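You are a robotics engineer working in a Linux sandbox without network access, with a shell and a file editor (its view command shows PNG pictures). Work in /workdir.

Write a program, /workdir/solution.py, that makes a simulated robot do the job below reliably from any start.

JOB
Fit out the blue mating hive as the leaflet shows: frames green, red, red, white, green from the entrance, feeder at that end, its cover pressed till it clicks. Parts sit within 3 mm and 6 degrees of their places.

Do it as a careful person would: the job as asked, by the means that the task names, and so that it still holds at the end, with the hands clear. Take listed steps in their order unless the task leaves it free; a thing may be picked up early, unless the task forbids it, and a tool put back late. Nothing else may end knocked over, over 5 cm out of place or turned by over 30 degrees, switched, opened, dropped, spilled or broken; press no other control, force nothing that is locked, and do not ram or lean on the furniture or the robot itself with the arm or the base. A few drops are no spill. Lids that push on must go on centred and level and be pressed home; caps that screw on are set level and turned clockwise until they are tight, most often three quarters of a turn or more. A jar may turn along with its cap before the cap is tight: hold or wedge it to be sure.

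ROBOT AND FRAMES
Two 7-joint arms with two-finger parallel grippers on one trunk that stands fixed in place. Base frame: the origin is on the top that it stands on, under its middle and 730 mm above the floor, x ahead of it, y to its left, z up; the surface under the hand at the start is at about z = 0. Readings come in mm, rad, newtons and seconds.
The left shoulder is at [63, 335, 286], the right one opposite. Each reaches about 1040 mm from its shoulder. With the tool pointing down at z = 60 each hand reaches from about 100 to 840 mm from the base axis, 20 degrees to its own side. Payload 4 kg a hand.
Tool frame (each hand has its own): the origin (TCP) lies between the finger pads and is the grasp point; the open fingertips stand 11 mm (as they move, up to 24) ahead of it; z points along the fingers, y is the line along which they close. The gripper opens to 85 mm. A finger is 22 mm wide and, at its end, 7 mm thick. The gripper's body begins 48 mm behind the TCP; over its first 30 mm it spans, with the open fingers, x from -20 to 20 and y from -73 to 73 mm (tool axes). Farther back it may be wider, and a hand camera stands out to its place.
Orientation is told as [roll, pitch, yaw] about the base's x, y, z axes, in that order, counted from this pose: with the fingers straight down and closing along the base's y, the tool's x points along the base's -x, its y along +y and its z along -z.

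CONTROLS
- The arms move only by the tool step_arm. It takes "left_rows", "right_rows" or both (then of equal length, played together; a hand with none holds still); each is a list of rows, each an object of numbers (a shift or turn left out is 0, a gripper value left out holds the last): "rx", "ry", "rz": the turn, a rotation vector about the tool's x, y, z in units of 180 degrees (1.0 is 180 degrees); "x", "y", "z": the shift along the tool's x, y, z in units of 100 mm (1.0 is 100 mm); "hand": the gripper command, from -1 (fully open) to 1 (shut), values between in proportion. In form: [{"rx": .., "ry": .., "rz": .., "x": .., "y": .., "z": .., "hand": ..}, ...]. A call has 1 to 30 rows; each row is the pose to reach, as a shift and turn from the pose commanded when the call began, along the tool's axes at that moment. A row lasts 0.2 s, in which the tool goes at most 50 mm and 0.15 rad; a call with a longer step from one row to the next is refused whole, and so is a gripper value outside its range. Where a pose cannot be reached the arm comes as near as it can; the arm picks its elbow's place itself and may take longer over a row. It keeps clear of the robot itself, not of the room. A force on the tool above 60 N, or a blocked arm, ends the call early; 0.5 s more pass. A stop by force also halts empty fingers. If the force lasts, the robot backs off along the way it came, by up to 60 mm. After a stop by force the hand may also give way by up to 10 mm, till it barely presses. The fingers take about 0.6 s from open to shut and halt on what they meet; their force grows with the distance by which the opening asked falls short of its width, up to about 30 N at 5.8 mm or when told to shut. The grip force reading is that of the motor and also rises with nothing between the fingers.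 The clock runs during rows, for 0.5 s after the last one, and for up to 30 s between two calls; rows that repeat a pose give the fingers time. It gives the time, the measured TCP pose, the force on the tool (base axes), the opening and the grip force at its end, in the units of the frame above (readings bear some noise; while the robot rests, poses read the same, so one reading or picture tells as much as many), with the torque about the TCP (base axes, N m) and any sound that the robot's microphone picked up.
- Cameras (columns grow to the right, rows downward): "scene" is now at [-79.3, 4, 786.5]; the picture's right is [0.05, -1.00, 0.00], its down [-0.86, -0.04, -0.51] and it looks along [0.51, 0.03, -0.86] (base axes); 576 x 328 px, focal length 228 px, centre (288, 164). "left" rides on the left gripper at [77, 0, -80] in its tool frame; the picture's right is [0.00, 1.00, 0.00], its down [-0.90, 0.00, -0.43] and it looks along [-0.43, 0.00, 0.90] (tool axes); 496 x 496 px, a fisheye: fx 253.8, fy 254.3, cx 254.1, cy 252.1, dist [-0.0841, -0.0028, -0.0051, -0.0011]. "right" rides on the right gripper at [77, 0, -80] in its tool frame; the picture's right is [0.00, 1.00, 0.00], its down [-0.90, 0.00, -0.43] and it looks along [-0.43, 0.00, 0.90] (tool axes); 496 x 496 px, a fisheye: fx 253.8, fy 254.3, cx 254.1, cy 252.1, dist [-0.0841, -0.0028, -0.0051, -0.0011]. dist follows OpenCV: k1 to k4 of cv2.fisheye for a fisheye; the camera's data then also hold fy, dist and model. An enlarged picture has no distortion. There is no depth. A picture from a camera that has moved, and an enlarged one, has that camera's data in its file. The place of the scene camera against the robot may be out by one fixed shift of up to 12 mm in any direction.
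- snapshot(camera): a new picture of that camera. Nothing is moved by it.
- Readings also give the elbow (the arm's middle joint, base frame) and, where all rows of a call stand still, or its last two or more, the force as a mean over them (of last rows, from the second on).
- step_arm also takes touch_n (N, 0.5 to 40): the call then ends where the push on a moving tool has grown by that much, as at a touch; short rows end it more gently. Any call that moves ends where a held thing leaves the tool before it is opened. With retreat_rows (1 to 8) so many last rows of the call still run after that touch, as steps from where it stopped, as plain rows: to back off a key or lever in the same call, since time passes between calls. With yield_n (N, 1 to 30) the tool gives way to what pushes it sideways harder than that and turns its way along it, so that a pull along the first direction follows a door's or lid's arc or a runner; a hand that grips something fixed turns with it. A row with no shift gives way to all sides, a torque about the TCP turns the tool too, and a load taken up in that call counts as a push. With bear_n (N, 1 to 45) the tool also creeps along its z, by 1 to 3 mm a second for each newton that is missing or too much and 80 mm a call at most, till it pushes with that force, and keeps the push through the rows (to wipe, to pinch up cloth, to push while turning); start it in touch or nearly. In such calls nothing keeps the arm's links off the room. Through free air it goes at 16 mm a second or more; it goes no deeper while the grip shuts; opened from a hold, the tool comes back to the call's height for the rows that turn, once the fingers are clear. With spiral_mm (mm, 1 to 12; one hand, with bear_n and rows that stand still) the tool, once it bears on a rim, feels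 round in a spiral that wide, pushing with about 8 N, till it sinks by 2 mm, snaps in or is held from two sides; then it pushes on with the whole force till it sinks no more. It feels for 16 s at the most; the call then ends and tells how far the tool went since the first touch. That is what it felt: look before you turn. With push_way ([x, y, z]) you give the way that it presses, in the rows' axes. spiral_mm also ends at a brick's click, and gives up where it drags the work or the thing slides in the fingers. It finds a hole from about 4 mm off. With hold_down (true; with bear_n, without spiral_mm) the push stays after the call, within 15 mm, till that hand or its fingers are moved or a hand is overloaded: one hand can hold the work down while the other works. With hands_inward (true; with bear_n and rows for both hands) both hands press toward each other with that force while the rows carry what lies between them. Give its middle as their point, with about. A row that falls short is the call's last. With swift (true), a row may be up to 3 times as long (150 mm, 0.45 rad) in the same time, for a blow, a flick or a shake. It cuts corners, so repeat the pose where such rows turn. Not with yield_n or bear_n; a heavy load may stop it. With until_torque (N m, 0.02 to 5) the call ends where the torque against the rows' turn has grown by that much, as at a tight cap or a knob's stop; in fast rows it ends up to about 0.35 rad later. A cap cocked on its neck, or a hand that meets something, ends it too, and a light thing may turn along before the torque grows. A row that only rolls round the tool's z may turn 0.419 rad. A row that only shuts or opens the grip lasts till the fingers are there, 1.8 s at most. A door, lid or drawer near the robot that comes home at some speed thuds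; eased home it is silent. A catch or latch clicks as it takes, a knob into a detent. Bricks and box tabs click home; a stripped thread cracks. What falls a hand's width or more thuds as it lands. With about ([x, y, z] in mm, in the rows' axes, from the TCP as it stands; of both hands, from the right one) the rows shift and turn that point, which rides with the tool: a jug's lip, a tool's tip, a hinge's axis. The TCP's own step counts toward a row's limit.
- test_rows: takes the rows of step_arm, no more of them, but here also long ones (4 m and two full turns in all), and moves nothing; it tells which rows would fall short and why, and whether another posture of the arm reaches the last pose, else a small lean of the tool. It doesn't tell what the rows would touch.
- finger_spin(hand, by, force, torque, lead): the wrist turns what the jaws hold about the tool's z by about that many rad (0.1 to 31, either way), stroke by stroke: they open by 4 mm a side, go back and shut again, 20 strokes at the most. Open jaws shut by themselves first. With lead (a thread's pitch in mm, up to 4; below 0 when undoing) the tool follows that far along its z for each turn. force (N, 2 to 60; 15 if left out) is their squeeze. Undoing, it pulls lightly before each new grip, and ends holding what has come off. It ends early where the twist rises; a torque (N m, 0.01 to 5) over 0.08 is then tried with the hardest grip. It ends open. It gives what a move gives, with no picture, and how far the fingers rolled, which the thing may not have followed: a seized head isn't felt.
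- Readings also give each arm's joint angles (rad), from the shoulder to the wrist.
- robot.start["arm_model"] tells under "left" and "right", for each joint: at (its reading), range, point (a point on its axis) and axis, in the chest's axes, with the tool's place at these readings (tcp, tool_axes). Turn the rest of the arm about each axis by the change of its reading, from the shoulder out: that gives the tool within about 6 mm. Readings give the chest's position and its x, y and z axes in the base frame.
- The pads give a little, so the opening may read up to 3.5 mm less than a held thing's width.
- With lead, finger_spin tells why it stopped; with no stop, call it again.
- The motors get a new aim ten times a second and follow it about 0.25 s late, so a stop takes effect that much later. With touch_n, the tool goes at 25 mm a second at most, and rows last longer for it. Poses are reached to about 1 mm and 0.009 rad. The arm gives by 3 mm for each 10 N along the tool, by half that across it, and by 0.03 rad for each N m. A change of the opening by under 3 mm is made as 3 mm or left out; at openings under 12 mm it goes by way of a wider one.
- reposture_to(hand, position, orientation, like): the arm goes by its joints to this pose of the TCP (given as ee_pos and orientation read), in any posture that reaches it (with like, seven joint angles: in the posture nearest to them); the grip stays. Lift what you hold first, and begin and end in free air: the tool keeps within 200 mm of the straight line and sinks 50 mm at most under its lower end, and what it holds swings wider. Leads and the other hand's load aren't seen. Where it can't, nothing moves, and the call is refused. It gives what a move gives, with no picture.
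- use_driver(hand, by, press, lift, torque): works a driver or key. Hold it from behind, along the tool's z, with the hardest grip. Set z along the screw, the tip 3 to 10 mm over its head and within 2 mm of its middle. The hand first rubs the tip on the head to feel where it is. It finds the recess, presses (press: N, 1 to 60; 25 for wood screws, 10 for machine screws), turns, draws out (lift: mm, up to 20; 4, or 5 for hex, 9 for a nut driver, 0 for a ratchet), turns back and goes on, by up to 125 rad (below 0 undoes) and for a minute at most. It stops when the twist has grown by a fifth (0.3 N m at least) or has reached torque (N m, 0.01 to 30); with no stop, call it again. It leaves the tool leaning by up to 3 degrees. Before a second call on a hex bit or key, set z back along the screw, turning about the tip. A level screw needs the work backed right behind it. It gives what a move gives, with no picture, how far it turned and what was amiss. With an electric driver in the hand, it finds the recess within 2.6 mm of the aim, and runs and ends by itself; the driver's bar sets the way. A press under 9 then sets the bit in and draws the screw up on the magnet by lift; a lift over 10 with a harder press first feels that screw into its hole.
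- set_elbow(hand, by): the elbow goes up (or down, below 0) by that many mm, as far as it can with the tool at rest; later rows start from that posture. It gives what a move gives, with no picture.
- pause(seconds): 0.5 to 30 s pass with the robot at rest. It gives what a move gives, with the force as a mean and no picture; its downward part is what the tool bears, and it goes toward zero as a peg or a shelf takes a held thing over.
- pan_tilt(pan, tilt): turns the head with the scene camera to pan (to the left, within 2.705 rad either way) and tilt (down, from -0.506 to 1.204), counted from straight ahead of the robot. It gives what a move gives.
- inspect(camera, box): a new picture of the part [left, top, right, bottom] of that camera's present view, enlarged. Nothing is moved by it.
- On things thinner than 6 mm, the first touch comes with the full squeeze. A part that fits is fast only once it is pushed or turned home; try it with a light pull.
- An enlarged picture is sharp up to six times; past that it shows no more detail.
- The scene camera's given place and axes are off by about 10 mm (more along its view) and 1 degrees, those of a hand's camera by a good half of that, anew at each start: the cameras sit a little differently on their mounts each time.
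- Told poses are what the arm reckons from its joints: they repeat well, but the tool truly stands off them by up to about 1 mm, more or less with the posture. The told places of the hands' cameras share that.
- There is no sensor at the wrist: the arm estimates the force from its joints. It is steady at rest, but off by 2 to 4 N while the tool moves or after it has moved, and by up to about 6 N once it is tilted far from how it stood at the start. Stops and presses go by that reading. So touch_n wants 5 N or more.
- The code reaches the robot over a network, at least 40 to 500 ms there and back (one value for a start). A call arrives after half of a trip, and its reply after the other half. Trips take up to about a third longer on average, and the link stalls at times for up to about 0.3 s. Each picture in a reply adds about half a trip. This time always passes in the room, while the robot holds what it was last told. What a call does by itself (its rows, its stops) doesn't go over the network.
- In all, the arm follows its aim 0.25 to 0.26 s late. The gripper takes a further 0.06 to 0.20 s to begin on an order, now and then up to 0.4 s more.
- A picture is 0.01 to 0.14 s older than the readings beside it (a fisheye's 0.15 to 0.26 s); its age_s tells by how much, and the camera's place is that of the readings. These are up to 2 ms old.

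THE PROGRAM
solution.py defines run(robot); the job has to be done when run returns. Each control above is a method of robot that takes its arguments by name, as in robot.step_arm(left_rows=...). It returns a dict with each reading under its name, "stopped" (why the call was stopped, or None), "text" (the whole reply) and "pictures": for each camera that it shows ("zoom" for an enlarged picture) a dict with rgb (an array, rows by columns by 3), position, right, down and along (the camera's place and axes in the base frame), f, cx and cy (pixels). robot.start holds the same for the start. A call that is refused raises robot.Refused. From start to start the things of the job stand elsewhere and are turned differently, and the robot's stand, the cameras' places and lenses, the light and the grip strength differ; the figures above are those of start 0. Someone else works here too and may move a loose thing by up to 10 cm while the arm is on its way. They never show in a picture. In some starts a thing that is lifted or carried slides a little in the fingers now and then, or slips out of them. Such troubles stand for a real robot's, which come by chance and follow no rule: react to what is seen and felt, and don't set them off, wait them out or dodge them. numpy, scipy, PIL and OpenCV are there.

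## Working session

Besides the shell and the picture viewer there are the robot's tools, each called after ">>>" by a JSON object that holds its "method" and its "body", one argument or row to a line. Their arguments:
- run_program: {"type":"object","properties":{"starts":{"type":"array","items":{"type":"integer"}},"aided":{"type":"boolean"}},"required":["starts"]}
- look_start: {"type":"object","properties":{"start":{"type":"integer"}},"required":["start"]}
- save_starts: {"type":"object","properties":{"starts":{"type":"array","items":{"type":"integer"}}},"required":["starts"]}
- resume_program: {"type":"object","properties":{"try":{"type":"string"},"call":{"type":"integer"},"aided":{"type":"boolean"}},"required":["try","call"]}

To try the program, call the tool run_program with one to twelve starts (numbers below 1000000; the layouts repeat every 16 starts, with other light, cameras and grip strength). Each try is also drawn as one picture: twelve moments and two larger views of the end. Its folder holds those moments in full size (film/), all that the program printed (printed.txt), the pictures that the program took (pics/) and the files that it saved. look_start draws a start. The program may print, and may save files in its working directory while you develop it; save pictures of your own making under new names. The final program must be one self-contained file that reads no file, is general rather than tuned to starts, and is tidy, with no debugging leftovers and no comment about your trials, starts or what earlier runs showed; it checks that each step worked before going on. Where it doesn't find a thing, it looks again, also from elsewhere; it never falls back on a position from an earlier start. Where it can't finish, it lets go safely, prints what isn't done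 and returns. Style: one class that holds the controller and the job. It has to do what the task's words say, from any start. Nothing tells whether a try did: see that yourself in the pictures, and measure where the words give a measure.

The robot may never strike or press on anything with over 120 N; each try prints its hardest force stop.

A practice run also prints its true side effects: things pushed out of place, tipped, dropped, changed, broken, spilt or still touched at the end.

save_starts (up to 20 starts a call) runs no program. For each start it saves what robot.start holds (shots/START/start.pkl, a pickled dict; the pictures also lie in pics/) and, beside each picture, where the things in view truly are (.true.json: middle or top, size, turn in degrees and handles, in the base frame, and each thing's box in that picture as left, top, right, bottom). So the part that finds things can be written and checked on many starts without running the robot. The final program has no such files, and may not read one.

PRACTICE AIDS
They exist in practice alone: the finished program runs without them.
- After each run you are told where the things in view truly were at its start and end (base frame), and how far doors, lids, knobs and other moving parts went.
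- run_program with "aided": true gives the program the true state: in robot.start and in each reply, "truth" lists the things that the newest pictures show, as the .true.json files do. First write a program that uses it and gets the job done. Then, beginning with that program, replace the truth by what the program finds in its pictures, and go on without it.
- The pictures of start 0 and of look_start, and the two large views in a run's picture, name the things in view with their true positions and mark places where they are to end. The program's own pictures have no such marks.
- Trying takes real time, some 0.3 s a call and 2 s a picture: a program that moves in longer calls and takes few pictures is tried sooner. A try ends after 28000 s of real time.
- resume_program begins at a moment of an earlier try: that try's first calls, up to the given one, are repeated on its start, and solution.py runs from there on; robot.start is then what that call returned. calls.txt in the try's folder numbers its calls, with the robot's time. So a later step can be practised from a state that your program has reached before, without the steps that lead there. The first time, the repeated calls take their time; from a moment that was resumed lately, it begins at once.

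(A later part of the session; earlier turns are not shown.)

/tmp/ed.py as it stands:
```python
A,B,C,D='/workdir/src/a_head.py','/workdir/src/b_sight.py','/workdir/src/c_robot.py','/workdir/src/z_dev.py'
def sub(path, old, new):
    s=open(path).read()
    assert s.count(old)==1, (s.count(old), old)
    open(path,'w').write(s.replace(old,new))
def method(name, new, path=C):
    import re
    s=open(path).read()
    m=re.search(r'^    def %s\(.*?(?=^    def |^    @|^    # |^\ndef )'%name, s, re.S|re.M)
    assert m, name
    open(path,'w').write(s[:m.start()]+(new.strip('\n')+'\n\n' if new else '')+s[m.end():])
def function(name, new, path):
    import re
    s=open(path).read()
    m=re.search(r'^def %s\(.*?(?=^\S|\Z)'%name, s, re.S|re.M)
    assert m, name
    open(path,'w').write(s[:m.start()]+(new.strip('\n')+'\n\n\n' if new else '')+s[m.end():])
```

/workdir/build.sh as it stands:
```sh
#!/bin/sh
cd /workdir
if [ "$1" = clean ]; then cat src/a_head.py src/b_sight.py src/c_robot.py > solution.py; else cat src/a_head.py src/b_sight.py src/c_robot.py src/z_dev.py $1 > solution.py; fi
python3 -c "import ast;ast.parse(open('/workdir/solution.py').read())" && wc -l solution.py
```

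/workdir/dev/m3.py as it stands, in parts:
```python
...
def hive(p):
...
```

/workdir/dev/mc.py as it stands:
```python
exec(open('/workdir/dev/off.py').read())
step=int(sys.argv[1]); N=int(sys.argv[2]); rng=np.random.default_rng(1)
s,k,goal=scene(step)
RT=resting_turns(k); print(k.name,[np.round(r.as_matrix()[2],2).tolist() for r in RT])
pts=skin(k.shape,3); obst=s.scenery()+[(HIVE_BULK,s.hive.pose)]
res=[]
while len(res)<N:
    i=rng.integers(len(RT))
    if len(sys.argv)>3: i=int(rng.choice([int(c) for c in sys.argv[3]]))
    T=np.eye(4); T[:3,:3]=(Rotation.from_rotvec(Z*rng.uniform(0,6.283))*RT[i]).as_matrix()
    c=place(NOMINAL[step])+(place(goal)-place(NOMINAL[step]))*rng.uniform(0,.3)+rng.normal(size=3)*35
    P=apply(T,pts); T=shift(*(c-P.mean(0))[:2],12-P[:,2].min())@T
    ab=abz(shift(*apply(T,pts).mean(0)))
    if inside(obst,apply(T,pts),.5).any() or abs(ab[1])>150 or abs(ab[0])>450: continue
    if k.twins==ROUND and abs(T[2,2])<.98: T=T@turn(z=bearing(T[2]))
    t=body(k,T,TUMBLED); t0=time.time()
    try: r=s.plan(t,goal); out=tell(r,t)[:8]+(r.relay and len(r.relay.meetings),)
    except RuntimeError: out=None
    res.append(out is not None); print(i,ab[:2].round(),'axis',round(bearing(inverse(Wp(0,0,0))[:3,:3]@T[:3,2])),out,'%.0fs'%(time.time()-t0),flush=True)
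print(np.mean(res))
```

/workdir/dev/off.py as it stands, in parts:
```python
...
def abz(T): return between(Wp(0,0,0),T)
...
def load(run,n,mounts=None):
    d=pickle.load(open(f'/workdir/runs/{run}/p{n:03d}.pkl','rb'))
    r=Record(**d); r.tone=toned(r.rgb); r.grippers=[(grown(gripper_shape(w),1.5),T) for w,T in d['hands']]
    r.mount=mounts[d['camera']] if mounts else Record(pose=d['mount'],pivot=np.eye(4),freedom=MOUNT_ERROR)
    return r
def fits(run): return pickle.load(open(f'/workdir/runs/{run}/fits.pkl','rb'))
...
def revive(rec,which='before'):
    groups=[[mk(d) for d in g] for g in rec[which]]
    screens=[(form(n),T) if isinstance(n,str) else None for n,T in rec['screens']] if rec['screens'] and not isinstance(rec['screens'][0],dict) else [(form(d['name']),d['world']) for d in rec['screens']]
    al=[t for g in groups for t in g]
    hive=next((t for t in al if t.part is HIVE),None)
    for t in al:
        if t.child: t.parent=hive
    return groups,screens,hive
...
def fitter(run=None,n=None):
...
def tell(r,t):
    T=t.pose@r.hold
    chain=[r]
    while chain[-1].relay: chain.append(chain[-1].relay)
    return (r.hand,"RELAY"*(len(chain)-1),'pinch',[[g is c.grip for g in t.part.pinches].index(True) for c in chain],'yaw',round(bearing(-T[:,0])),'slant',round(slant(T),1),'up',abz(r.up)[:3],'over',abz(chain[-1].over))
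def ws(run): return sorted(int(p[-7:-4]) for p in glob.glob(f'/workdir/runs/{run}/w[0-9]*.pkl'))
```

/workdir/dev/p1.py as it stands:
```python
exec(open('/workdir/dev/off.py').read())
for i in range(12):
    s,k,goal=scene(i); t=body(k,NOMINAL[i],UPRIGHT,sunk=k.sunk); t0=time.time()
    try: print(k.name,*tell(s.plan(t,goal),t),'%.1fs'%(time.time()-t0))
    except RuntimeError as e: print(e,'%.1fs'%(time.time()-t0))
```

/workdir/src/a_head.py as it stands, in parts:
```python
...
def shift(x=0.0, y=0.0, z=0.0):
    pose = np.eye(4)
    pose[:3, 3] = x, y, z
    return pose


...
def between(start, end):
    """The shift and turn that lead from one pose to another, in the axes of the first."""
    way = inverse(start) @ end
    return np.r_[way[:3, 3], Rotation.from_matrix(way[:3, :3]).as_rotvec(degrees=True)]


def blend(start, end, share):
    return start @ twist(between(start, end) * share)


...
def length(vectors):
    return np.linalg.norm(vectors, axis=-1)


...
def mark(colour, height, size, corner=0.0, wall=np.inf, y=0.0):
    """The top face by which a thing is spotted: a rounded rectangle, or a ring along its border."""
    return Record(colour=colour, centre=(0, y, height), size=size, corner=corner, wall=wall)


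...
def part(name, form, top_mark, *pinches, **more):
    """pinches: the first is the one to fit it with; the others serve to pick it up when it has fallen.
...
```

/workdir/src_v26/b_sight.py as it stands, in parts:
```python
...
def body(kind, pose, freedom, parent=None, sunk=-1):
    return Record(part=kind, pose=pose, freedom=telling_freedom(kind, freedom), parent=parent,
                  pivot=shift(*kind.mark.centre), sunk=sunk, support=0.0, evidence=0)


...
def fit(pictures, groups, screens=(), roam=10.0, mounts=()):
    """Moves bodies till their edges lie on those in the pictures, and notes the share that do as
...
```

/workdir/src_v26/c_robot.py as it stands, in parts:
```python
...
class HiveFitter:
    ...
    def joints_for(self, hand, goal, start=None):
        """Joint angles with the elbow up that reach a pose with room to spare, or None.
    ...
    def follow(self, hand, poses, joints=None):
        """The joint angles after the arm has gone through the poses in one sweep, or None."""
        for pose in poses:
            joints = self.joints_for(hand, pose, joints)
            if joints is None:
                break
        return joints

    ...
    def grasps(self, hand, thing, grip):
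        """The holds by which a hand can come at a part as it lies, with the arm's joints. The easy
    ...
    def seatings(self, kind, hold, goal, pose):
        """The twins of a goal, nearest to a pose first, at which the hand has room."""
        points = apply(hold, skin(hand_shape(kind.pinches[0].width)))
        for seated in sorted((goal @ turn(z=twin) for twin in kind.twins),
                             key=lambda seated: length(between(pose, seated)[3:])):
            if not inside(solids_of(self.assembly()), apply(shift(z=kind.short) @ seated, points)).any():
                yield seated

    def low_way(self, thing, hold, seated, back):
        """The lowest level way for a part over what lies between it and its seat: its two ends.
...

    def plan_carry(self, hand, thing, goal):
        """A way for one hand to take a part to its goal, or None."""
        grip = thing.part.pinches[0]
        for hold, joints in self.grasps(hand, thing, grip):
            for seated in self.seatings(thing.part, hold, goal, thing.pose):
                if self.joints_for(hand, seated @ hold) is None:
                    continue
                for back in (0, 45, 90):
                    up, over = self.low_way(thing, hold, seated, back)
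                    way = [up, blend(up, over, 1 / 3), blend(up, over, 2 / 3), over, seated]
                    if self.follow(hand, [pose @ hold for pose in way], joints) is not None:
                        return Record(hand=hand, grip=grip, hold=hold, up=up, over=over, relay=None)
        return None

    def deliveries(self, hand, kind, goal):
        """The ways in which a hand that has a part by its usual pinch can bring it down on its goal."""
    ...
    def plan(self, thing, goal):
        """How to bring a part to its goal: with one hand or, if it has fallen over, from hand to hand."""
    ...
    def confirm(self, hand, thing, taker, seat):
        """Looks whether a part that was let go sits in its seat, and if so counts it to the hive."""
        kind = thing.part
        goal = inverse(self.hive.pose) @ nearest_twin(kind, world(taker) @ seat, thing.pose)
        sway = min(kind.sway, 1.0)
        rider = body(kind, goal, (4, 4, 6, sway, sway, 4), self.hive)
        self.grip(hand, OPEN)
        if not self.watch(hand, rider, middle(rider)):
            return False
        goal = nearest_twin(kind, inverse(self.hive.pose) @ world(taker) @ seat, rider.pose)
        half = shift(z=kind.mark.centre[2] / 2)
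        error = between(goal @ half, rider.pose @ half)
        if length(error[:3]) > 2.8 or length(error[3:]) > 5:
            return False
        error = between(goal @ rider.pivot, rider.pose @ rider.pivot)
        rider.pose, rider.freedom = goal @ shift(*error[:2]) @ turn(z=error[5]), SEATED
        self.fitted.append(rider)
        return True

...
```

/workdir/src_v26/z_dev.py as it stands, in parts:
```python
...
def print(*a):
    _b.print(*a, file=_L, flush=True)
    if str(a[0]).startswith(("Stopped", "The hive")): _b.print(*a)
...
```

View /tmp/m.png

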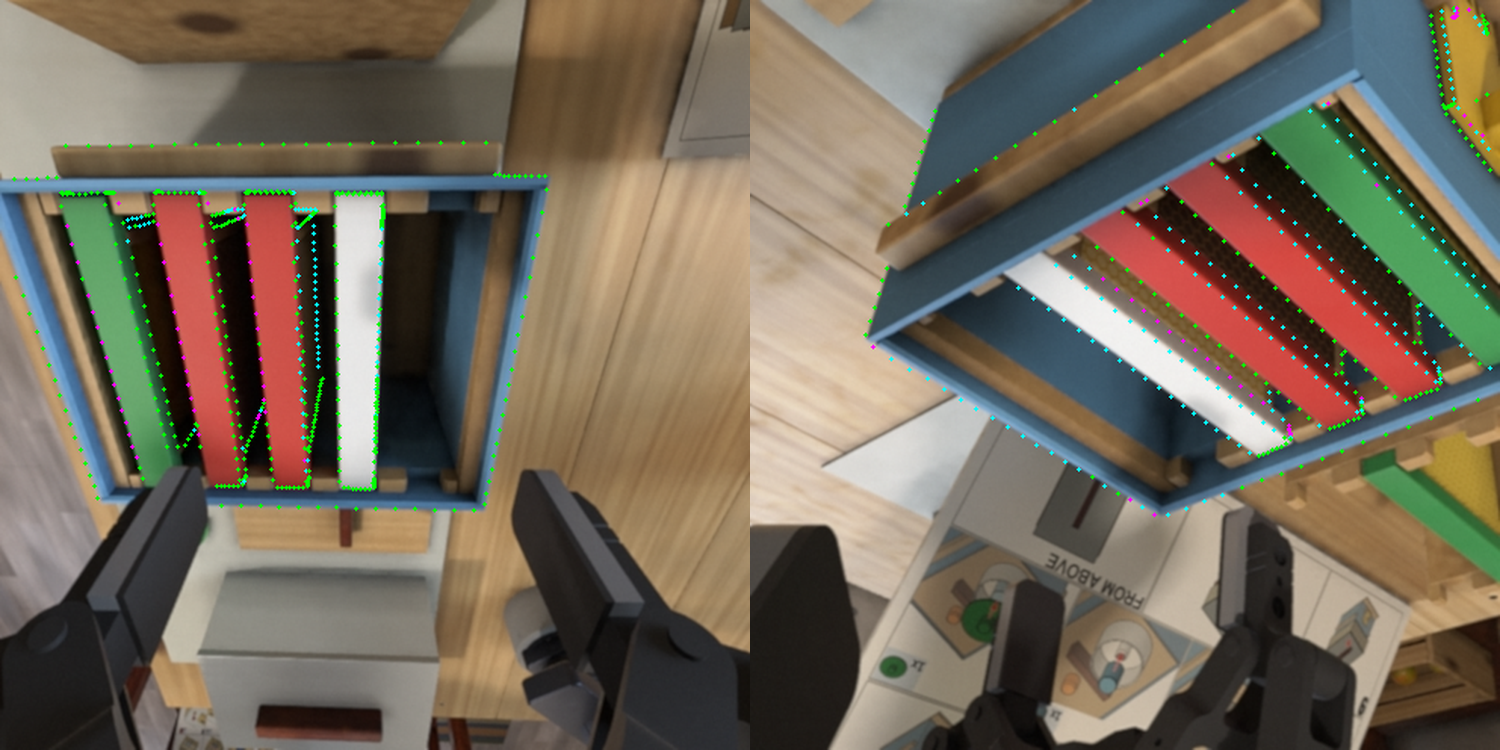

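```bash
cd /workdir && cat > /tmp/v.py <<'E'
exec(open('/workdir/dev/off.py').read())
import re
out={}
for st in range(36,47):
  r='026_start%d'%st
  ns={int(m.group(1)) for m in re.finditer(r'CONFIRM #(\d+)',open(f'runs/{r}/log.txt').read())}
  for rec in fits(r):
    if rec['n'] in ns and rec['roam']==6 and len(rec['before'])==2 and any(k in rec['before'][1][0]['name'] for k in ('frame','gate')):
      ps=[load(r,n) for n in rec['pics']]
      for mode in (0,1):
        g,sc,h=revive(rec); t=g[1][0]; goal=t.pose.copy()
        if mode:
            for x in g[0][1:]+[t]: x.sunk=x.part.sunk
        fit(ps,g,sc,roam=6); fit(ps,g,sc,roam=0)
        half=shift(z=t.part.mark.centre[2]/2); e=between(goal@half,t.pose@half)
        out.setdefault((t.part.name[-4:],mode),[]).append((length(e[:3]),length(e[3:]),t.support,h.support))
for k,v in out.items():
    v=np.array(v); print(k,len(v),'mean',v.mean(0),'max',v.max(0)[:2],'min',v.min(0)[2:])
E
python3 /tmp/v.py; python3 dev/p1.py
```

```text
('gate', 0) 11 mean [1.27 1.12 0.87 0.74] max [1.54 2.11] min [0.83 0.65]
('gate', 1) 11 mean [1.29 1.11 0.86 0.74] max [1.52 1.93] min [0.82 0.67]
('rame', 0) 56 mean [1.1  1.39 0.92 0.89] max [2.83 3.45] min [0.82 0.78]
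('rame', 1) 56 mean [0.93 1.26 0.93 0.89] max [1.65 2.43] min [0.78 0.78]
entrance gate right  pinch [0] yaw -135 slant 16.0 up [350.58  98.96  79.  ] over [30.1  67.95 79.    0.    0.    0.  ] 0.5s
green frame right  pinch [0] yaw -45 slant 0.0 up [240. -65. 162.] over [ 30.1   29.85 162.     0.     0.     0.  ] 0.5s
red frame right  pinch [0] yaw -45 slant 0.0 up [ 240. -100.  162.] over [ 30.1   -5.15 162.     0.     0.     0.  ] 0.5s
red frame right  pinch [0] yaw -45 slant 0.0 up [240.  40. 162.] over [ 30.1  -40.15 162.     0.     0.     0.  ] 0.5s
white frame right  pinch [0] yaw -45 slant 0.0 up [240.   5. 162.] over [ 30.1  -75.15 162.     0.     0.     0.  ] 0.5s
green frame right  pinch [0] yaw -45 slant 0.0 up [240. -30. 162.] over [  30.1  -110.15  162.      0.      0.      0.  ] 0.5s
crown board left  pinch [0] yaw 135 slant 0.0 up [-164.75  -50.1   162.  ] over [ 30.1  -40.15 162.     0.     0.     0.  ] 0.2s
queen cage right  pinch [0] yaw -135 slant 0.0 up [352.24   6.56 162.  ] over [ 30.1  -92.65 162.     0.     0.     0.  ] 1.6s
feeder right  pinch [0] yaw -135 slant 0.0 up [395.  -90.3 182. ] over [ 30.1    6.85 182.     0.     0.     0.  ] 1.6s
bee guard left  pinch [0] yaw -135 slant 0.0 up [-109.7  115.   192. ] over [ 30.1    6.85 192.     0.     0.     0.  ] 1.5s
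feeder cover left  pinch [0] yaw -135 slant 0.0 up [-204.6  115.1  195. ] over [ 30.1    6.85 195.     0.     0.     0.  ] 0.4s
roof right  pinch [0] yaw -135 slant 0.0 up [-365.   -40.2  212. ] over [ 30.1  -40.15 212.     0.     0.     0.  ] 0.5s
```

```bash
cd /workdir && cat > /tmp/e1.py <<'E'
exec(open('/tmp/ed.py').read())
sub(C,"rider = body(kind, goal, (4, 4, 6, sway, sway, 4), self.hive)","rider = body(kind, goal, (4, 4, 6, sway, sway, 4), self.hive, kind.sunk)")
method('plan_carry','''
    def plan_carry(self, hand, thing, goal):
        """A way for one hand to take a part to its goal, if it can without turning it round, or None."""
        grip = thing.part.pinches[0]
        for widest, (hold, joints) in product((135, 180), self.grasps(hand, thing, grip)):
            for seated in self.seatings(thing.part, hold, goal, thing.pose):
                if length(between(thing.pose, seated)[3:]) > widest or self.joints_for(hand, seated @ hold) is None:
                    continue
                for back in (0, 45, 90):
                    up, over = self.low_way(thing, hold, seated, back)
                    way = [up, blend(up, over, 1 / 3), blend(up, over, 2 / 3), over, seated]
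                    if self.follow(hand, [pose @ hold for pose in way], joints) is not None:
                        return Record(hand=hand, grip=grip, hold=hold, up=up, over=over, relay=None)
        return None
''')
E
python3 /tmp/e1.py; python3 dev/p1.py; cat > /tmp/v.py <<'E'
exec(open('/workdir/dev/off.py').read())
for st in range(36,47):
    r='026_start%d'%st; s=fitter(r,ws(r)[-1]); t=s.thing
    p=s.plan(t,s.hive.pose@shift(z=108)); print(st,t.part.name,abz(t.pose)[[0,1,5]],*tell(p,t)[:8],'turn %.0f'%between(t.pose,p.over)[5])
E
python3 /tmp/v.py; grep -h "^ *[0-9.]* plan" runs/026_start*/log.txt | awk '{print $3,$4,$5,$6,$7,$8,$9}' | sort | uniq -c | sort -rn | head -30
```

```text
entrance gate right  pinch [0] yaw -135 slant 16.0 up [350.58  98.96  79.  ] over [30.1  67.95 79.    0.    0.    0.  ] 0.7s
green frame right  pinch [0] yaw -45 slant 0.0 up [240. -65. 162.] over [ 30.1   29.85 162.     0.     0.     0.  ] 0.7s
red frame right  pinch [0] yaw -45 slant 0.0 up [ 240. -100.  162.] over [ 30.1   -5.15 162.     0.     0.     0.  ] 0.7s
red frame right  pinch [0] yaw -45 slant 0.0 up [240.  40. 162.] over [ 30.1  -40.15 162.     0.     0.     0.  ] 0.7s
white frame right  pinch [0] yaw -45 slant 0.0 up [240.   5. 162.] over [ 30.1  -75.15 162.     0.     0.     0.  ] 0.8s
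green frame right  pinch [0] yaw -45 slant 0.0 up [240. -30. 162.] over [  30.1  -110.15  162.      0.      0.      0.  ] 0.7s
crown board left  pinch [0] yaw 135 slant 0.0 up [-164.75  -50.1   162.  ] over [ 30.1  -40.15 162.     0.     0.     0.  ] 0.3s
queen cage right  pinch [0] yaw -135 slant 0.0 up [352.24   6.56 162.  ] over [ 30.1  -92.65 162.     0.     0.     0.  ] 3.1s
feeder right  pinch [0] yaw -135 slant 0.0 up [395.  -90.3 182. ] over [ 30.1    6.85 182.     0.     0.     0.  ] 2.1s
bee guard left  pinch [0] yaw -135 slant 0.0 up [-109.7  115.   192. ] over [ 30.1    6.85 192.     0.     0.     0.  ] 1.9s
feeder cover left  pinch [0] yaw -135 slant 0.0 up [-204.6  115.1  195. ] over [ 30.1    6.85 195.     0.     0.     0.  ] 0.4s
roof right  pinch [0] yaw -135 slant 0.0 up [-365.   -40.2  212. ] over [ 30.1  -40.15 212.     0.     0.     0.  ] 0.4s
36 roof [-364.57  -39.84  179.85] right  pinch [0] yaw -135 slant 0.0 turn -0
37 roof [-364.11  -39.77  179.92] right  pinch [0] yaw -135 slant 0.0 turn 0
38 roof [-365.03  -40.61  179.92] right  pinch [0] yaw -135 slant 0.0 turn 0
39 roof [-362.88  -41.35 -179.73] right  pinch [0] yaw -135 slant 0.0 turn 0
40 roof [-364.57  -40.31  179.43] right  pinch [0] yaw -136 slant 0.0 turn 0
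41 roof [-364.81  -40.13  179.85] right  pinch [0] yaw -135 slant 0.0 turn 0
42 roof [-364.58  -39.28  179.38] right  pinch [0] yaw -136 slant 0.0 turn 0
43 roof [-364.3   -40.28  179.74] right  pinch [0] yaw -135 slant 0.0 turn 0
44 roof [-364.9   -40.26  179.73] right  pinch [0] yaw -135 slant 0.0 turn 0
45 roof [-365.07  -39.75  179.94] right  pinch [0] yaw -135 slant 0.0 turn 0
46 roof [-364.63  -39.92  179.85] right  pinch [0] yaw -135 slant 0.0 turn 0
     51 right pinch [0] tool yaw 135 slant
     30 right pinch [0] tool yaw -135 slant
     21 left pinch [0] tool yaw -135 slant
      9 left pinch [0] tool yaw 135 slant
      8 right pinch [0] tool yaw 45 slant
      6 right pinch [0] tool yaw 134 slant
      5 right pinch [0] tool yaw -136 slant
      4 left pinch [0] tool yaw -136 slant
      3 left pinch [0] tool yaw 134 slant
      2 right pinch [0] tool yaw 44 slant
      2 right pinch [0] tool yaw -46 slant
      1 right pinch [0] tool yaw 149 slant
      1 right pinch [0] tool yaw 125 slant
      1 right pinch [0] tool yaw -45 slant
      1 right pinch [0] tool yaw -134 slant
      1 left pinch [0] tool yaw 133 slant
      1 left pinch [0] tool yaw -105 slant
```

```bash
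cd /workdir && (timeout 550 python3 dev/mc.py 1 24 2>&1 | cut -c1-150)
```

```text
green frame [[0.98, 0.0, 0.2], [0.0, 1.0, 0.0], [0.0, 0.0, 1.0], [-0.0, 0.0, -1.0], [-0.0, -1.0, 0.0], [-0.98, 0.0, 0.2]]
2 [142. -77.] axis 0 ('right', '', 'pinch', [0], 'yaw', -130, 'slant', np.float64(0.0), None) 0s
2 [143. -44.] axis 0 ('right', '', 'pinch', [0], 'yaw', -125, 'slant', np.float64(0.0), None) 0s
3 [ 177. -150.] axis 143 ('right', 'RELAY', 'pinch', [2, 0], 'yaw', 98, 'slant', np.float64(45.0), 7) 4s
2 [140. -31.] axis 0 ('right', '', 'pinch', [0], 'yaw', -127, 'slant', np.float64(0.0), None) 0s
5 [139. -57.] axis -99 ('right', 'RELAY', 'pinch', [1, 0], 'yaw', 126, 'slant', np.float64(11.3), 4) 3s
5 [172.  82.] axis -159 ('right', 'RELAY', 'pinch', [1, 0], 'yaw', 66, 'slant', np.float64(11.3), 4) 4s
2 [142. -38.] axis 0 ('right', '', 'pinch', [0], 'yaw', 45, 'slant', np.float64(0.0), None) 1s
3 [153. -94.] axis -88 None 3s
5 [143. -37.] axis -100 ('right', 'RELAY', 'pinch', [1, 0], 'yaw', 125, 'slant', np.float64(11.3), 4) 3s
0 [146. -15.] axis -101 ('right', 'RELAY', 'pinch', [1, 0], 'yaw', 124, 'slant', np.float64(11.3), 4) 3s
3 [ 142. -104.] axis 96 ('right', 'RELAY', 'pinch', [2, 0], 'yaw', 51, 'slant', np.float64(0.0), 4) 3s
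3 [148. -51.] axis -83 None 2s
3 [153.   1.] axis 86 None 3s
3 [ 139. -113.] axis 77 ('right', 'RELAY', 'pinch', [2, 0], 'yaw', 32, 'slant', np.float64(0.0), 4) 3s
5 [151. -85.] axis 92 ('right', 'RELAY', 'pinch', [1, 0], 'yaw', -43, 'slant', np.float64(11.3), 4) 3s
5 [142. -44.] axis 96 ('right', 'RELAY', 'pinch', [1, 0], 'yaw', -39, 'slant', np.float64(11.3), 4) 3s
2 [ 151. -108.] axis 0 None 3s
0 [138. -16.] axis -104 ('right', 'RELAY', 'pinch', [1, 0], 'yaw', 121, 'slant', np.float64(11.3), 4) 3s
3 [143.   3.] axis 86 ('right', 'RELAY', 'pinch', [2, 0], 'yaw', 41, 'slant', np.float64(0.0), 4) 3s
5 [148. -74.] axis 102 ('right', 'RELAY', 'pinch', [1, 0], 'yaw', -33, 'slant', np.float64(11.3), 4) 3s
0 [323. -79.] axis 92 ('right', 'RELAY', 'pinch', [1, 0], 'yaw', -43, 'slant', np.float64(11.3), 4) 3s
2 [147. -47.] axis 0 None 2s
0 [ 142. -104.] axis -82 ('right', '', 'pinch', [0], 'yaw', -127, 'slant', np.float64(38.7), None) 0s
0 [145. -64.] axis 108 ('right', 'RELAY', 'pinch', [1, 0], 'yaw', -27, 'slant', np.float64(11.3), 4) 3s
0.7916666666666666
```

```bash
cd /workdir && ./build.sh && cp -r src src_v27
```

```text
1637 solution.py
```

>>> {"method": "run_program", "body": {
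  "starts": [47,48,49,50,51,52,53,54,55,56,57,58]
}}

```text
start 47: the program ran to its end; ended at 1298 s after 562 calls; force stops 0; side effects: none; picture: runs/027_start47/film.png
truly, at the start (base frame, mm): entrance gate middle [819.0, -234.0, 57.0], turned 135.0 degrees; foundation frame middle [580.0, -254.0, 69.0], turned 135.0 degrees; brood frame middle [654.0, -180.0, 69.0], turned 135.0 degrees; brood frame middle [555.0, -279.0, 69.0], turned 135.0 degrees; honey store frame middle [629.0, -205.0, 69.0], turned 135.0 degrees; foundation frame middle [605.0, -230.0, 69.0], turned 135.0 degrees; crown board middle [304.0, 43.0, 25.0], turned 135.0 degrees; queen cage middle [750.0, -304.0, 47.0], turned 135.0 degrees; syrup feeder middle [672.0, -382.0, 35.0], turned 135.0 degrees; bee guard middle [460.0, 120.0, 25.0], turned 135.0 degrees; hive roof middle [170.0, 191.0, 64.0], turned 135.0 degrees; feeder cover middle [392.0, 188.0, 22.0], turned 135.0 degrees; mating hive middle [460.0, -77.0, 79.0], turned 135.0 degrees; hive board middle [456.0, -39.0, 60.0], turned 135.0 degrees; hive leaflet middle [364.0, -482.0, 133.0], turned 127.0 degrees
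truly, at the end (base frame, mm): entrance gate middle [530.0, -6.0, 67.0], turned 135.0 degrees; foundation frame middle [400.0, -138.0, 87.0], turned 135.0 degrees; brood frame middle [449.0, -89.0, 87.0], turned 135.0 degrees; brood frame middle [474.0, -63.0, 87.0], turned 135.0 degrees; honey store frame middle [425.0, -113.0, 87.0], turned 135.0 degrees; foundation frame middle [499.0, -38.0, 87.0], turned 135.0 degrees; crown board middle [450.0, -88.0, 150.0], turned 135.0 degrees; queen cage middle [413.0, -125.0, 126.0], turned 135.0 degrees; syrup feeder middle [482.0, -55.0, 157.0], turned 135.0 degrees; bee guard middle [482.0, -55.0, 160.0], turned 119.0 degrees; hive roof middle [450.0, -88.0, 172.0], turned 135.0 degrees; feeder cover middle [482.0, -55.0, 183.0], turned 141.0 degrees; hive leaflet middle [364.0, -482.0, 133.0], turned 127.0 degrees
The hive is fitted out.

start 48: the program ran to its end; ended at 1032 s after 506 calls; force stops 0; side effects: none; picture: runs/027_start48/film.png
truly, at the start (base frame, mm): entrance gate middle [819.0, -234.0, 57.0], turned 135.0 degrees; foundation frame middle [580.0, -254.0, 69.0], turned 135.0 degrees; brood frame middle [654.0, -180.0, 69.0], turned 135.0 degrees; brood frame middle [555.0, -279.0, 69.0], turned 135.0 degrees; honey store frame middle [629.0, -205.0, 69.0], turned 135.0 degrees; foundation frame middle [605.0, -230.0, 69.0], turned 135.0 degrees; crown board middle [304.0, 43.0, 25.0], turned 135.0 degrees; queen cage middle [750.0, -304.0, 47.0], turned 135.0 degrees; syrup feeder middle [672.0, -382.0, 35.0], turned 135.0 degrees; bee guard middle [460.0, 120.0, 25.0], turned 135.0 degrees; hive roof middle [170.0, 191.0, 64.0], turned 135.0 degrees; feeder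 cover middle [392.0, 188.0, 22.0], turned 135.0 degrees; mating hive middle [460.0, -77.0, 79.0], turned 135.0 degrees; hive leaflet middle [382.0, -475.0, 133.0], turned 144.0 degrees; hive board middle [456.0, -39.0, 60.0], turned 135.0 degrees
truly, at the end (base frame, mm): entrance gate middle [530.0, -6.0, 67.0], turned 135.0 degrees; foundation frame middle [400.0, -137.0, 87.0], turned 135.0 degrees; brood frame middle [449.0, -88.0, 87.0], turned 135.0 degrees; brood frame middle [474.0, -64.0, 87.0], turned 135.0 degrees; honey store frame middle [425.0, -113.0, 87.0], turned 135.0 degrees; foundation frame middle [499.0, -39.0, 87.0], turned 135.0 degrees; crown board middle [450.0, -88.0, 150.0], turned 135.0 degrees; queen cage middle [413.0, -126.0, 126.0], turned 135.0 degrees; syrup feeder middle [482.0, -54.0, 157.0], turned 135.0 degrees; bee guard middle [482.0, -54.0, 160.0], turned 135.0 degrees; hive roof middle [450.0, -88.0, 172.0], turned 135.0 degrees; feeder cover middle [482.0, -54.0, 183.0], turned 135.0 degrees; hive leaflet middle [382.0, -475.0, 133.0], turned 144.0 degrees
The hive is fitted out.

start 49: the program ran to its end; ended at 1347 s after 532 calls; force stops 0; side effects: none; picture: runs/027_start49/film.png
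truly, at the start (base frame, mm): entrance gate middle [819.0, -234.0, 57.0], turned 135.0 degrees; foundation frame middle [580.0, -254.0, 69.0], turned 135.0 degrees; brood frame middle [654.0, -180.0, 69.0], turned 135.0 degrees; brood frame middle [555.0, -279.0, 69.0], turned 135.0 degrees; honey store frame middle [629.0, -205.0, 69.0], turned 135.0 degrees; foundation frame middle [605.0, -230.0, 69.0], turned 135.0 degrees; crown board middle [304.0, 43.0, 25.0], turned 135.0 degrees; queen cage middle [750.0, -304.0, 47.0], turned 135.0 degrees; syrup feeder middle [672.0, -382.0, 35.0], turned 135.0 degrees; bee guard middle [460.0, 120.0, 25.0], turned 135.0 degrees; hive roof middle [170.0, 191.0, 64.0], turned 135.0 degrees; feeder cover middle [392.0, 188.0, 22.0], turned 135.0 degrees; mating hive middle [460.0, -77.0, 79.0], turned 135.0 degrees; hive board middle [456.0, -39.0, 60.0], turned 135.0 degrees; hive leaflet middle [364.0, -457.0, 133.0], turned 149.0 degrees
truly, at the end (base frame, mm): entrance gate middle [531.0, -6.0, 67.0], turned 135.0 degrees; foundation frame middle [499.0, -39.0, 87.0], turned 135.0 degrees; brood frame middle [449.0, -88.0, 87.0], turned 135.0 degrees; brood frame middle [474.0, -63.0, 87.0], turned 135.0 degrees; honey store frame middle [425.0, -113.0, 87.0], turned 135.0 degrees; foundation frame middle [400.0, -138.0, 87.0], turned 135.0 degrees; crown board middle [450.0, -88.0, 150.0], turned 135.0 degrees; queen cage middle [412.0, -125.0, 126.0], turned 135.0 degrees; syrup feeder middle [484.0, -55.0, 157.0], turned 135.0 degrees; bee guard middle [484.0, -55.0, 160.0], turned 135.0 degrees; hive roof middle [450.0, -88.0, 172.0], turned 135.0 degrees; feeder cover middle [484.0, -55.0, 183.0], turned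 135.0 degrees; hive leaflet middle [364.0, -457.0, 133.0], turned 149.0 degrees
The hive is fitted out.

start 50: the program ran to its end; ended at 1496 s after 581 calls; force stops 0; side effects: none; picture: runs/027_start50/film.png
truly, at the start (base frame, mm): entrance gate middle [819.0, -234.0, 57.0], turned 135.0 degrees; foundation frame middle [580.0, -255.0, 69.0], turned 135.0 degrees; brood frame middle [654.0, -180.0, 69.0], turned 135.0 degrees; brood frame middle [555.0, -279.0, 69.0], turned 135.0 degrees; honey store frame middle [629.0, -205.0, 69.0], turned 135.0 degrees; foundation frame middle [605.0, -230.0, 69.0], turned 135.0 degrees; crown board middle [304.0, 42.0, 25.0], turned 135.0 degrees; queen cage middle [750.0, -304.0, 47.0], turned 135.0 degrees; syrup feeder middle [672.0, -382.0, 35.0], turned 135.0 degrees; bee guard middle [460.0, 120.0, 25.0], turned 135.0 degrees; hive roof middle [170.0, 191.0, 64.0], turned 135.0 degrees; feeder cover middle [392.0, 187.0, 22.0], turned 135.0 degrees; mating hive middle [460.0, -78.0, 79.0], turned 135.0 degrees; hive board middle [456.0, -39.0, 60.0], turned 135.0 degrees; hive leaflet middle [447.0, -470.0, 133.0], turned 142.0 degrees
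truly, at the end (base frame, mm): entrance gate middle [531.0, -6.0, 67.0], turned 135.0 degrees; foundation frame middle [400.0, -138.0, 87.0], turned 135.0 degrees; brood frame middle [474.0, -63.0, 87.0], turned 135.0 degrees; brood frame middle [449.0, -88.0, 87.0], turned 135.0 degrees; honey store frame middle [425.0, -113.0, 87.0], turned 135.0 degrees; foundation frame middle [498.0, -39.0, 87.0], turned 135.0 degrees; crown board middle [450.0, -88.0, 150.0], turned 135.0 degrees; queen cage middle [413.0, -125.0, 126.0], turned 135.0 degrees; syrup feeder middle [484.0, -55.0, 157.0], turned 135.0 degrees; bee guard middle [484.0, -55.0, 160.0], turned 136.0 degrees; hive roof middle [450.0, -87.0, 172.0], turned 135.0 degrees; feeder cover middle [484.0, -55.0, 183.0], turned 141.0 degrees; hive leaflet middle [447.0, -470.0, 133.0], turned 142.0 degrees
The hive is fitted out.

start 51: the program ran to its end; ended at 1298 s after 542 calls; force stops 0; side effects: none; picture: runs/027_start51/film.png
truly, at the start (base frame, mm): entrance gate middle [819.0, -234.0, 57.0], turned 135.0 degrees; foundation frame middle [580.0, -254.0, 69.0], turned 135.0 degrees; brood frame middle [654.0, -180.0, 69.0], turned 135.0 degrees; brood frame middle [555.0, -279.0, 69.0], turned 135.0 degrees; honey store frame middle [629.0, -205.0, 69.0], turned 135.0 degrees; foundation frame middle [605.0, -230.0, 69.0], turned 135.0 degrees; crown board middle [304.0, 43.0, 25.0], turned 135.0 degrees; queen cage middle [750.0, -304.0, 47.0], turned 135.0 degrees; syrup feeder middle [672.0, -382.0, 35.0], turned 135.0 degrees; bee guard middle [460.0, 120.0, 25.0], turned 135.0 degrees; hive roof middle [170.0, 191.0, 64.0], turned 135.0 degrees; feeder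 cover middle [392.0, 188.0, 22.0], turned 135.0 degrees; hive leaflet middle [332.0, -415.0, 133.0], turned 153.0 degrees; mating hive middle [460.0, -77.0, 79.0], turned 135.0 degrees; hive board middle [456.0, -39.0, 60.0], turned 135.0 degrees
truly, at the end (base frame, mm): entrance gate middle [530.0, -6.0, 67.0], turned 135.0 degrees; foundation frame middle [499.0, -39.0, 87.0], turned 135.0 degrees; brood frame middle [449.0, -89.0, 87.0], turned 135.0 degrees; brood frame middle [474.0, -64.0, 87.0], turned 135.0 degrees; honey store frame middle [425.0, -113.0, 87.0], turned 135.0 degrees; foundation frame middle [400.0, -138.0, 87.0], turned 135.0 degrees; crown board middle [450.0, -88.0, 150.0], turned 135.0 degrees; queen cage middle [412.0, -126.0, 126.0], turned 135.0 degrees; syrup feeder middle [484.0, -56.0, 157.0], turned 135.0 degrees; bee guard middle [483.0, -56.0, 160.0], turned 135.0 degrees; hive roof middle [450.0, -88.0, 172.0], turned 135.0 degrees; feeder cover middle [484.0, -56.0, 183.0], turned 135.0 degrees; hive leaflet middle [337.0, -415.0, 133.0], turned 152.0 degrees
The hive is fitted out.

start 52: the program ran to its end; ended at 1013 s after 510 calls; force stops 0; side effects: none; picture: runs/027_start52/film.png
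truly, at the start (base frame, mm): entrance gate middle [819.0, -234.0, 57.0], turned 135.0 degrees; foundation frame middle [580.0, -255.0, 69.0], turned 135.0 degrees; brood frame middle [654.0, -180.0, 69.0], turned 135.0 degrees; brood frame middle [555.0, -279.0, 69.0], turned 135.0 degrees; honey store frame middle [629.0, -205.0, 69.0], turned 135.0 degrees; foundation frame middle [605.0, -230.0, 69.0], turned 135.0 degrees; crown board middle [304.0, 42.0, 25.0], turned 135.0 degrees; queen cage middle [750.0, -304.0, 47.0], turned 135.0 degrees; syrup feeder middle [672.0, -382.0, 35.0], turned 135.0 degrees; bee guard middle [460.0, 120.0, 25.0], turned 135.0 degrees; hive roof middle [170.0, 191.0, 64.0], turned 135.0 degrees; feeder cover middle [392.0, 187.0, 22.0], turned 135.0 degrees; mating hive middle [460.0, -78.0, 79.0], turned 135.0 degrees; hive board middle [456.0, -39.0, 60.0], turned 135.0 degrees; hive leaflet middle [423.0, -454.0, 133.0], turned 139.0 degrees
truly, at the end (base frame, mm): entrance gate middle [530.0, -6.0, 67.0], turned 135.0 degrees; foundation frame middle [400.0, -138.0, 87.0], turned 135.0 degrees; brood frame middle [449.0, -89.0, 87.0], turned 135.0 degrees; brood frame middle [474.0, -64.0, 87.0], turned 135.0 degrees; honey store frame middle [425.0, -113.0, 87.0], turned 135.0 degrees; foundation frame middle [498.0, -39.0, 87.0], turned 135.0 degrees; crown board middle [450.0, -89.0, 150.0], turned 135.0 degrees; queen cage middle [413.0, -125.0, 126.0], turned 135.0 degrees; syrup feeder middle [484.0, -56.0, 157.0], turned 135.0 degrees; bee guard middle [484.0, -56.0, 160.0], turned 135.0 degrees; hive roof middle [449.0, -89.0, 172.0], turned 135.0 degrees; feeder cover middle [484.0, -56.0, 183.0], turned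 135.0 degrees; hive leaflet middle [423.0, -454.0, 133.0], turned 139.0 degrees
The hive is fitted out.

start 53: the program ran to its end; ended at 1226 s after 500 calls; force stops 0; side effects: none; picture: runs/027_start53/film.png
truly, at the start (base frame, mm): entrance gate middle [819.0, -234.0, 57.0], turned 135.0 degrees; foundation frame middle [580.0, -254.0, 69.0], turned 135.0 degrees; brood frame middle [654.0, -180.0, 69.0], turned 135.0 degrees; brood frame middle [555.0, -279.0, 69.0], turned 135.0 degrees; honey store frame middle [629.0, -205.0, 69.0], turned 135.0 degrees; foundation frame middle [605.0, -230.0, 69.0], turned 135.0 degrees; crown board middle [304.0, 43.0, 25.0], turned 135.0 degrees; queen cage middle [750.0, -304.0, 47.0], turned 135.0 degrees; syrup feeder middle [672.0, -382.0, 35.0], turned 135.0 degrees; bee guard middle [460.0, 120.0, 25.0], turned 135.0 degrees; hive roof middle [170.0, 191.0, 64.0], turned 135.0 degrees; feeder cover middle [392.0, 188.0, 22.0], turned 135.0 degrees; hive leaflet middle [355.0, -499.0, 133.0], turned 147.0 degrees; mating hive middle [460.0, -77.0, 79.0], turned 135.0 degrees; hive board middle [456.0, -39.0, 60.0], turned 135.0 degrees
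truly, at the end (base frame, mm): entrance gate middle [531.0, -7.0, 67.0], turned 135.0 degrees; foundation frame middle [498.0, -38.0, 87.0], turned 135.0 degrees; brood frame middle [449.0, -89.0, 87.0], turned 135.0 degrees; brood frame middle [474.0, -64.0, 87.0], turned 135.0 degrees; honey store frame middle [425.0, -114.0, 87.0], turned 135.0 degrees; foundation frame middle [399.0, -139.0, 87.0], turned 135.0 degrees; crown board middle [450.0, -88.0, 150.0], turned 135.0 degrees; queen cage middle [412.0, -126.0, 126.0], turned 135.0 degrees; syrup feeder middle [484.0, -55.0, 157.0], turned 135.0 degrees; bee guard middle [484.0, -55.0, 160.0], turned 135.0 degrees; hive roof middle [450.0, -88.0, 172.0], turned 135.0 degrees; feeder cover middle [484.0, -55.0, 183.0], turned 135.0 degrees; hive leaflet middle [355.0, -499.0, 133.0], turned 147.0 degrees
The hive is fitted out.

start 54: the program ran to its end; ended at 1027 s after 486 calls; force stops 0; side effects: none; picture: runs/027_start54/film.png
truly, at the start (base frame, mm): entrance gate middle [819.0, -234.0, 57.0], turned 135.0 degrees; foundation frame middle [580.0, -254.0, 69.0], turned 135.0 degrees; brood frame middle [654.0, -180.0, 69.0], turned 135.0 degrees; brood frame middle [555.0, -279.0, 69.0], turned 135.0 degrees; honey store frame middle [629.0, -205.0, 69.0], turned 135.0 degrees; foundation frame middle [605.0, -230.0, 69.0], turned 135.0 degrees; crown board middle [304.0, 43.0, 25.0], turned 135.0 degrees; queen cage middle [750.0, -304.0, 47.0], turned 135.0 degrees; syrup feeder middle [672.0, -382.0, 35.0], turned 135.0 degrees; bee guard middle [460.0, 120.0, 25.0], turned 135.0 degrees; hive roof middle [170.0, 191.0, 64.0], turned 135.0 degrees; feeder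 cover middle [392.0, 188.0, 22.0], turned 135.0 degrees; hive leaflet middle [471.0, -485.0, 133.0], turned 136.0 degrees; mating hive middle [460.0, -77.0, 79.0], turned 135.0 degrees; hive board middle [456.0, -39.0, 60.0], turned 135.0 degrees
truly, at the end (base frame, mm): entrance gate middle [530.0, -6.0, 67.0], turned 135.0 degrees; foundation frame middle [499.0, -39.0, 87.0], turned 135.0 degrees; brood frame middle [450.0, -88.0, 87.0], turned 135.0 degrees; brood frame middle [474.0, -64.0, 87.0], turned 135.0 degrees; honey store frame middle [425.0, -113.0, 87.0], turned 135.0 degrees; foundation frame middle [400.0, -137.0, 87.0], turned 135.0 degrees; crown board middle [450.0, -88.0, 150.0], turned 135.0 degrees; queen cage middle [412.0, -125.0, 126.0], turned 135.0 degrees; syrup feeder middle [483.0, -55.0, 157.0], turned 135.0 degrees; bee guard middle [483.0, -54.0, 160.0], turned 135.0 degrees; hive roof middle [449.0, -88.0, 172.0], turned 135.0 degrees; feeder cover middle [483.0, -55.0, 183.0], turned 135.0 degrees; hive leaflet middle [471.0, -485.0, 133.0], turned 136.0 degrees
The hive is fitted out.

start 55: the program ran to its end; ended at 1187 s after 521 calls; force stops 0; side effects: none; picture: runs/027_start55/film.png
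truly, at the start (base frame, mm): entrance gate middle [819.0, -234.0, 57.0], turned 135.0 degrees; foundation frame middle [580.0, -254.0, 69.0], turned 135.0 degrees; brood frame middle [654.0, -180.0, 69.0], turned 135.0 degrees; brood frame middle [555.0, -279.0, 69.0], turned 135.0 degrees; honey store frame middle [629.0, -205.0, 69.0], turned 135.0 degrees; foundation frame middle [605.0, -230.0, 69.0], turned 135.0 degrees; crown board middle [304.0, 43.0, 25.0], turned 135.0 degrees; queen cage middle [750.0, -304.0, 47.0], turned 135.0 degrees; syrup feeder middle [672.0, -382.0, 35.0], turned 135.0 degrees; bee guard middle [460.0, 120.0, 25.0], turned 135.0 degrees; hive roof middle [170.0, 191.0, 64.0], turned 135.0 degrees; feeder cover middle [392.0, 188.0, 22.0], turned 135.0 degrees; mating hive middle [460.0, -77.0, 79.0], turned 135.0 degrees; hive leaflet middle [466.0, -521.0, 133.0], turned 125.0 degrees; hive board middle [456.0, -39.0, 60.0], turned 135.0 degrees
truly, at the end (base frame, mm): entrance gate middle [531.0, -7.0, 67.0], turned 135.0 degrees; foundation frame middle [400.0, -137.0, 87.0], turned 135.0 degrees; brood frame middle [450.0, -88.0, 87.0], turned 135.0 degrees; brood frame middle [474.0, -63.0, 87.0], turned 135.0 degrees; honey store frame middle [425.0, -113.0, 87.0], turned 135.0 degrees; foundation frame middle [498.0, -39.0, 87.0], turned 135.0 degrees; crown board middle [449.0, -88.0, 150.0], turned 135.0 degrees; queen cage middle [412.0, -125.0, 126.0], turned 135.0 degrees; syrup feeder middle [482.0, -55.0, 157.0], turned 135.0 degrees; bee guard middle [482.0, -55.0, 160.0], turned 135.0 degrees; hive roof middle [449.0, -88.0, 172.0], turned 136.0 degrees; feeder cover middle [482.0, -55.0, 183.0], turned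 135.0 degrees; hive leaflet middle [466.0, -521.0, 133.0], turned 125.0 degrees
The hive is fitted out.

start 56: the program ran to its end; ended at 1115 s after 488 calls; force stops 0; side effects: none; picture: runs/027_start56/film.png
truly, at the start (base frame, mm): entrance gate middle [819.0, -234.0, 57.0], turned 135.0 degrees; foundation frame middle [580.0, -254.0, 69.0], turned 135.0 degrees; brood frame middle [654.0, -180.0, 69.0], turned 135.0 degrees; brood frame middle [555.0, -279.0, 69.0], turned 135.0 degrees; honey store frame middle [629.0, -205.0, 69.0], turned 135.0 degrees; foundation frame middle [605.0, -230.0, 69.0], turned 135.0 degrees; crown board middle [304.0, 43.0, 25.0], turned 135.0 degrees; queen cage middle [750.0, -304.0, 47.0], turned 135.0 degrees; syrup feeder middle [672.0, -382.0, 35.0], turned 135.0 degrees; bee guard middle [460.0, 120.0, 25.0], turned 135.0 degrees; hive roof middle [170.0, 191.0, 64.0], turned 135.0 degrees; feeder cover middle [392.0, 188.0, 22.0], turned 135.0 degrees; hive leaflet middle [436.0, -523.0, 133.0], turned 137.0 degrees; mating hive middle [460.0, -77.0, 79.0], turned 135.0 degrees; hive board middle [456.0, -39.0, 60.0], turned 135.0 degrees
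truly, at the end (base frame, mm): entrance gate middle [530.0, -6.0, 67.0], turned 135.0 degrees; foundation frame middle [499.0, -39.0, 87.0], turned 135.0 degrees; brood frame middle [474.0, -63.0, 87.0], turned 135.0 degrees; honey store frame middle [425.0, -113.0, 87.0], turned 135.0 degrees; foundation frame middle [400.0, -138.0, 87.0], turned 135.0 degrees; crown board middle [449.0, -88.0, 150.0], turned 135.0 degrees; syrup feeder middle [482.0, -56.0, 157.0], turned 135.0 degrees; bee guard middle [482.0, -56.0, 160.0], turned 135.0 degrees; hive roof middle [450.0, -88.0, 172.0], turned 135.0 degrees; feeder cover middle [482.0, -56.0, 183.0], turned 135.0 degrees; hive leaflet middle [436.0, -523.0, 133.0], turned 137.0 degrees
The hive is fitted out.

start 57: the program ran to its end; ended at 1078 s after 514 calls; force stops 0; side effects: none; picture: runs/027_start57/film.png
truly, at the start (base frame, mm): entrance gate middle [819.0, -234.0, 57.0], turned 135.0 degrees; foundation frame middle [580.0, -254.0, 69.0], turned 135.0 degrees; brood frame middle [654.0, -180.0, 69.0], turned 135.0 degrees; brood frame middle [555.0, -279.0, 69.0], turned 135.0 degrees; honey store frame middle [629.0, -205.0, 69.0], turned 135.0 degrees; foundation frame middle [605.0, -230.0, 69.0], turned 135.0 degrees; crown board middle [304.0, 43.0, 25.0], turned 135.0 degrees; queen cage middle [750.0, -304.0, 47.0], turned 135.0 degrees; syrup feeder middle [672.0, -382.0, 35.0], turned 135.0 degrees; bee guard middle [460.0, 120.0, 25.0], turned 135.0 degrees; hive roof middle [170.0, 191.0, 64.0], turned 135.0 degrees; feeder cover middle [392.0, 188.0, 22.0], turned 135.0 degrees; mating hive middle [460.0, -77.0, 79.0], turned 135.0 degrees; hive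 leaflet middle [443.0, -518.0, 133.0], turned 137.0 degrees; hive board middle [456.0, -39.0, 60.0], turned 135.0 degrees
truly, at the end (base frame, mm): entrance gate middle [531.0, -7.0, 67.0], turned 135.0 degrees; foundation frame middle [400.0, -138.0, 87.0], turned 135.0 degrees; brood frame middle [474.0, -64.0, 87.0], turned 135.0 degrees; honey store frame middle [425.0, -114.0, 87.0], turned 135.0 degrees; foundation frame middle [498.0, -39.0, 87.0], turned 135.0 degrees; crown board middle [449.0, -88.0, 150.0], turned 135.0 degrees; queen cage middle [412.0, -126.0, 126.0], turned 135.0 degrees; syrup feeder middle [482.0, -56.0, 157.0], turned 135.0 degrees; bee guard middle [482.0, -56.0, 160.0], turned 136.0 degrees; hive roof middle [450.0, -88.0, 172.0], turned 135.0 degrees; feeder cover middle [482.0, -56.0, 183.0], turned 136.0 degrees; hive leaflet middle [443.0, -518.0, 133.0], turned 137.0 degrees
The hive is fitted out.

start 58: the program ran to its end; ended at 1024 s after 500 calls; force stops 0; side effects: none; picture: runs/027_start58/film.png
truly, at the start (base frame, mm): entrance gate middle [819.0, -234.0, 57.0], turned 135.0 degrees; foundation frame middle [580.0, -254.0, 69.0], turned 135.0 degrees; brood frame middle [654.0, -180.0, 69.0], turned 135.0 degrees; brood frame middle [555.0, -279.0, 69.0], turned 135.0 degrees; honey store frame middle [629.0, -205.0, 69.0], turned 135.0 degrees; foundation frame middle [605.0, -230.0, 69.0], turned 135.0 degrees; crown board middle [304.0, 43.0, 25.0], turned 135.0 degrees; queen cage middle [750.0, -304.0, 47.0], turned 135.0 degrees; syrup feeder middle [672.0, -382.0, 35.0], turned 135.0 degrees; bee guard middle [460.0, 120.0, 25.0], turned 135.0 degrees; hive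 roof middle [170.0, 191.0, 64.0], turned 135.0 degrees; feeder cover middle [392.0, 188.0, 22.0], turned 135.0 degrees; hive leaflet middle [404.0, -512.0, 133.0], turned 138.0 degrees; mating hive middle [460.0, -77.0, 79.0], turned 135.0 degrees; hive board middle [456.0, -39.0, 60.0], turned 135.0 degrees
truly, at the end (base frame, mm): entrance gate middle [531.0, -7.0, 67.0], turned 135.0 degrees; foundation frame middle [499.0, -39.0, 87.0], turned 135.0 degrees; brood frame middle [450.0, -88.0, 87.0], turned 135.0 degrees; brood frame middle [475.0, -64.0, 87.0], turned 135.0 degrees; honey store frame middle [425.0, -113.0, 87.0], turned 135.0 degrees; foundation frame middle [401.0, -138.0, 87.0], turned 135.0 degrees; crown board middle [449.0, -88.0, 150.0], turned 135.0 degrees; queen cage middle [413.0, -125.0, 126.0], turned 135.0 degrees; syrup feeder middle [483.0, -56.0, 157.0], turned 135.0 degrees; bee guard middle [483.0, -56.0, 160.0], turned 145.0 degrees; hive roof middle [450.0, -88.0, 172.0], turned 135.0 degrees; feeder cover middle [483.0, -56.0, 183.0], turned 136.0 degrees; hive leaflet middle [404.0, -512.0, 133.0], turned 138.0 degrees
The hive is fitted out.
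```

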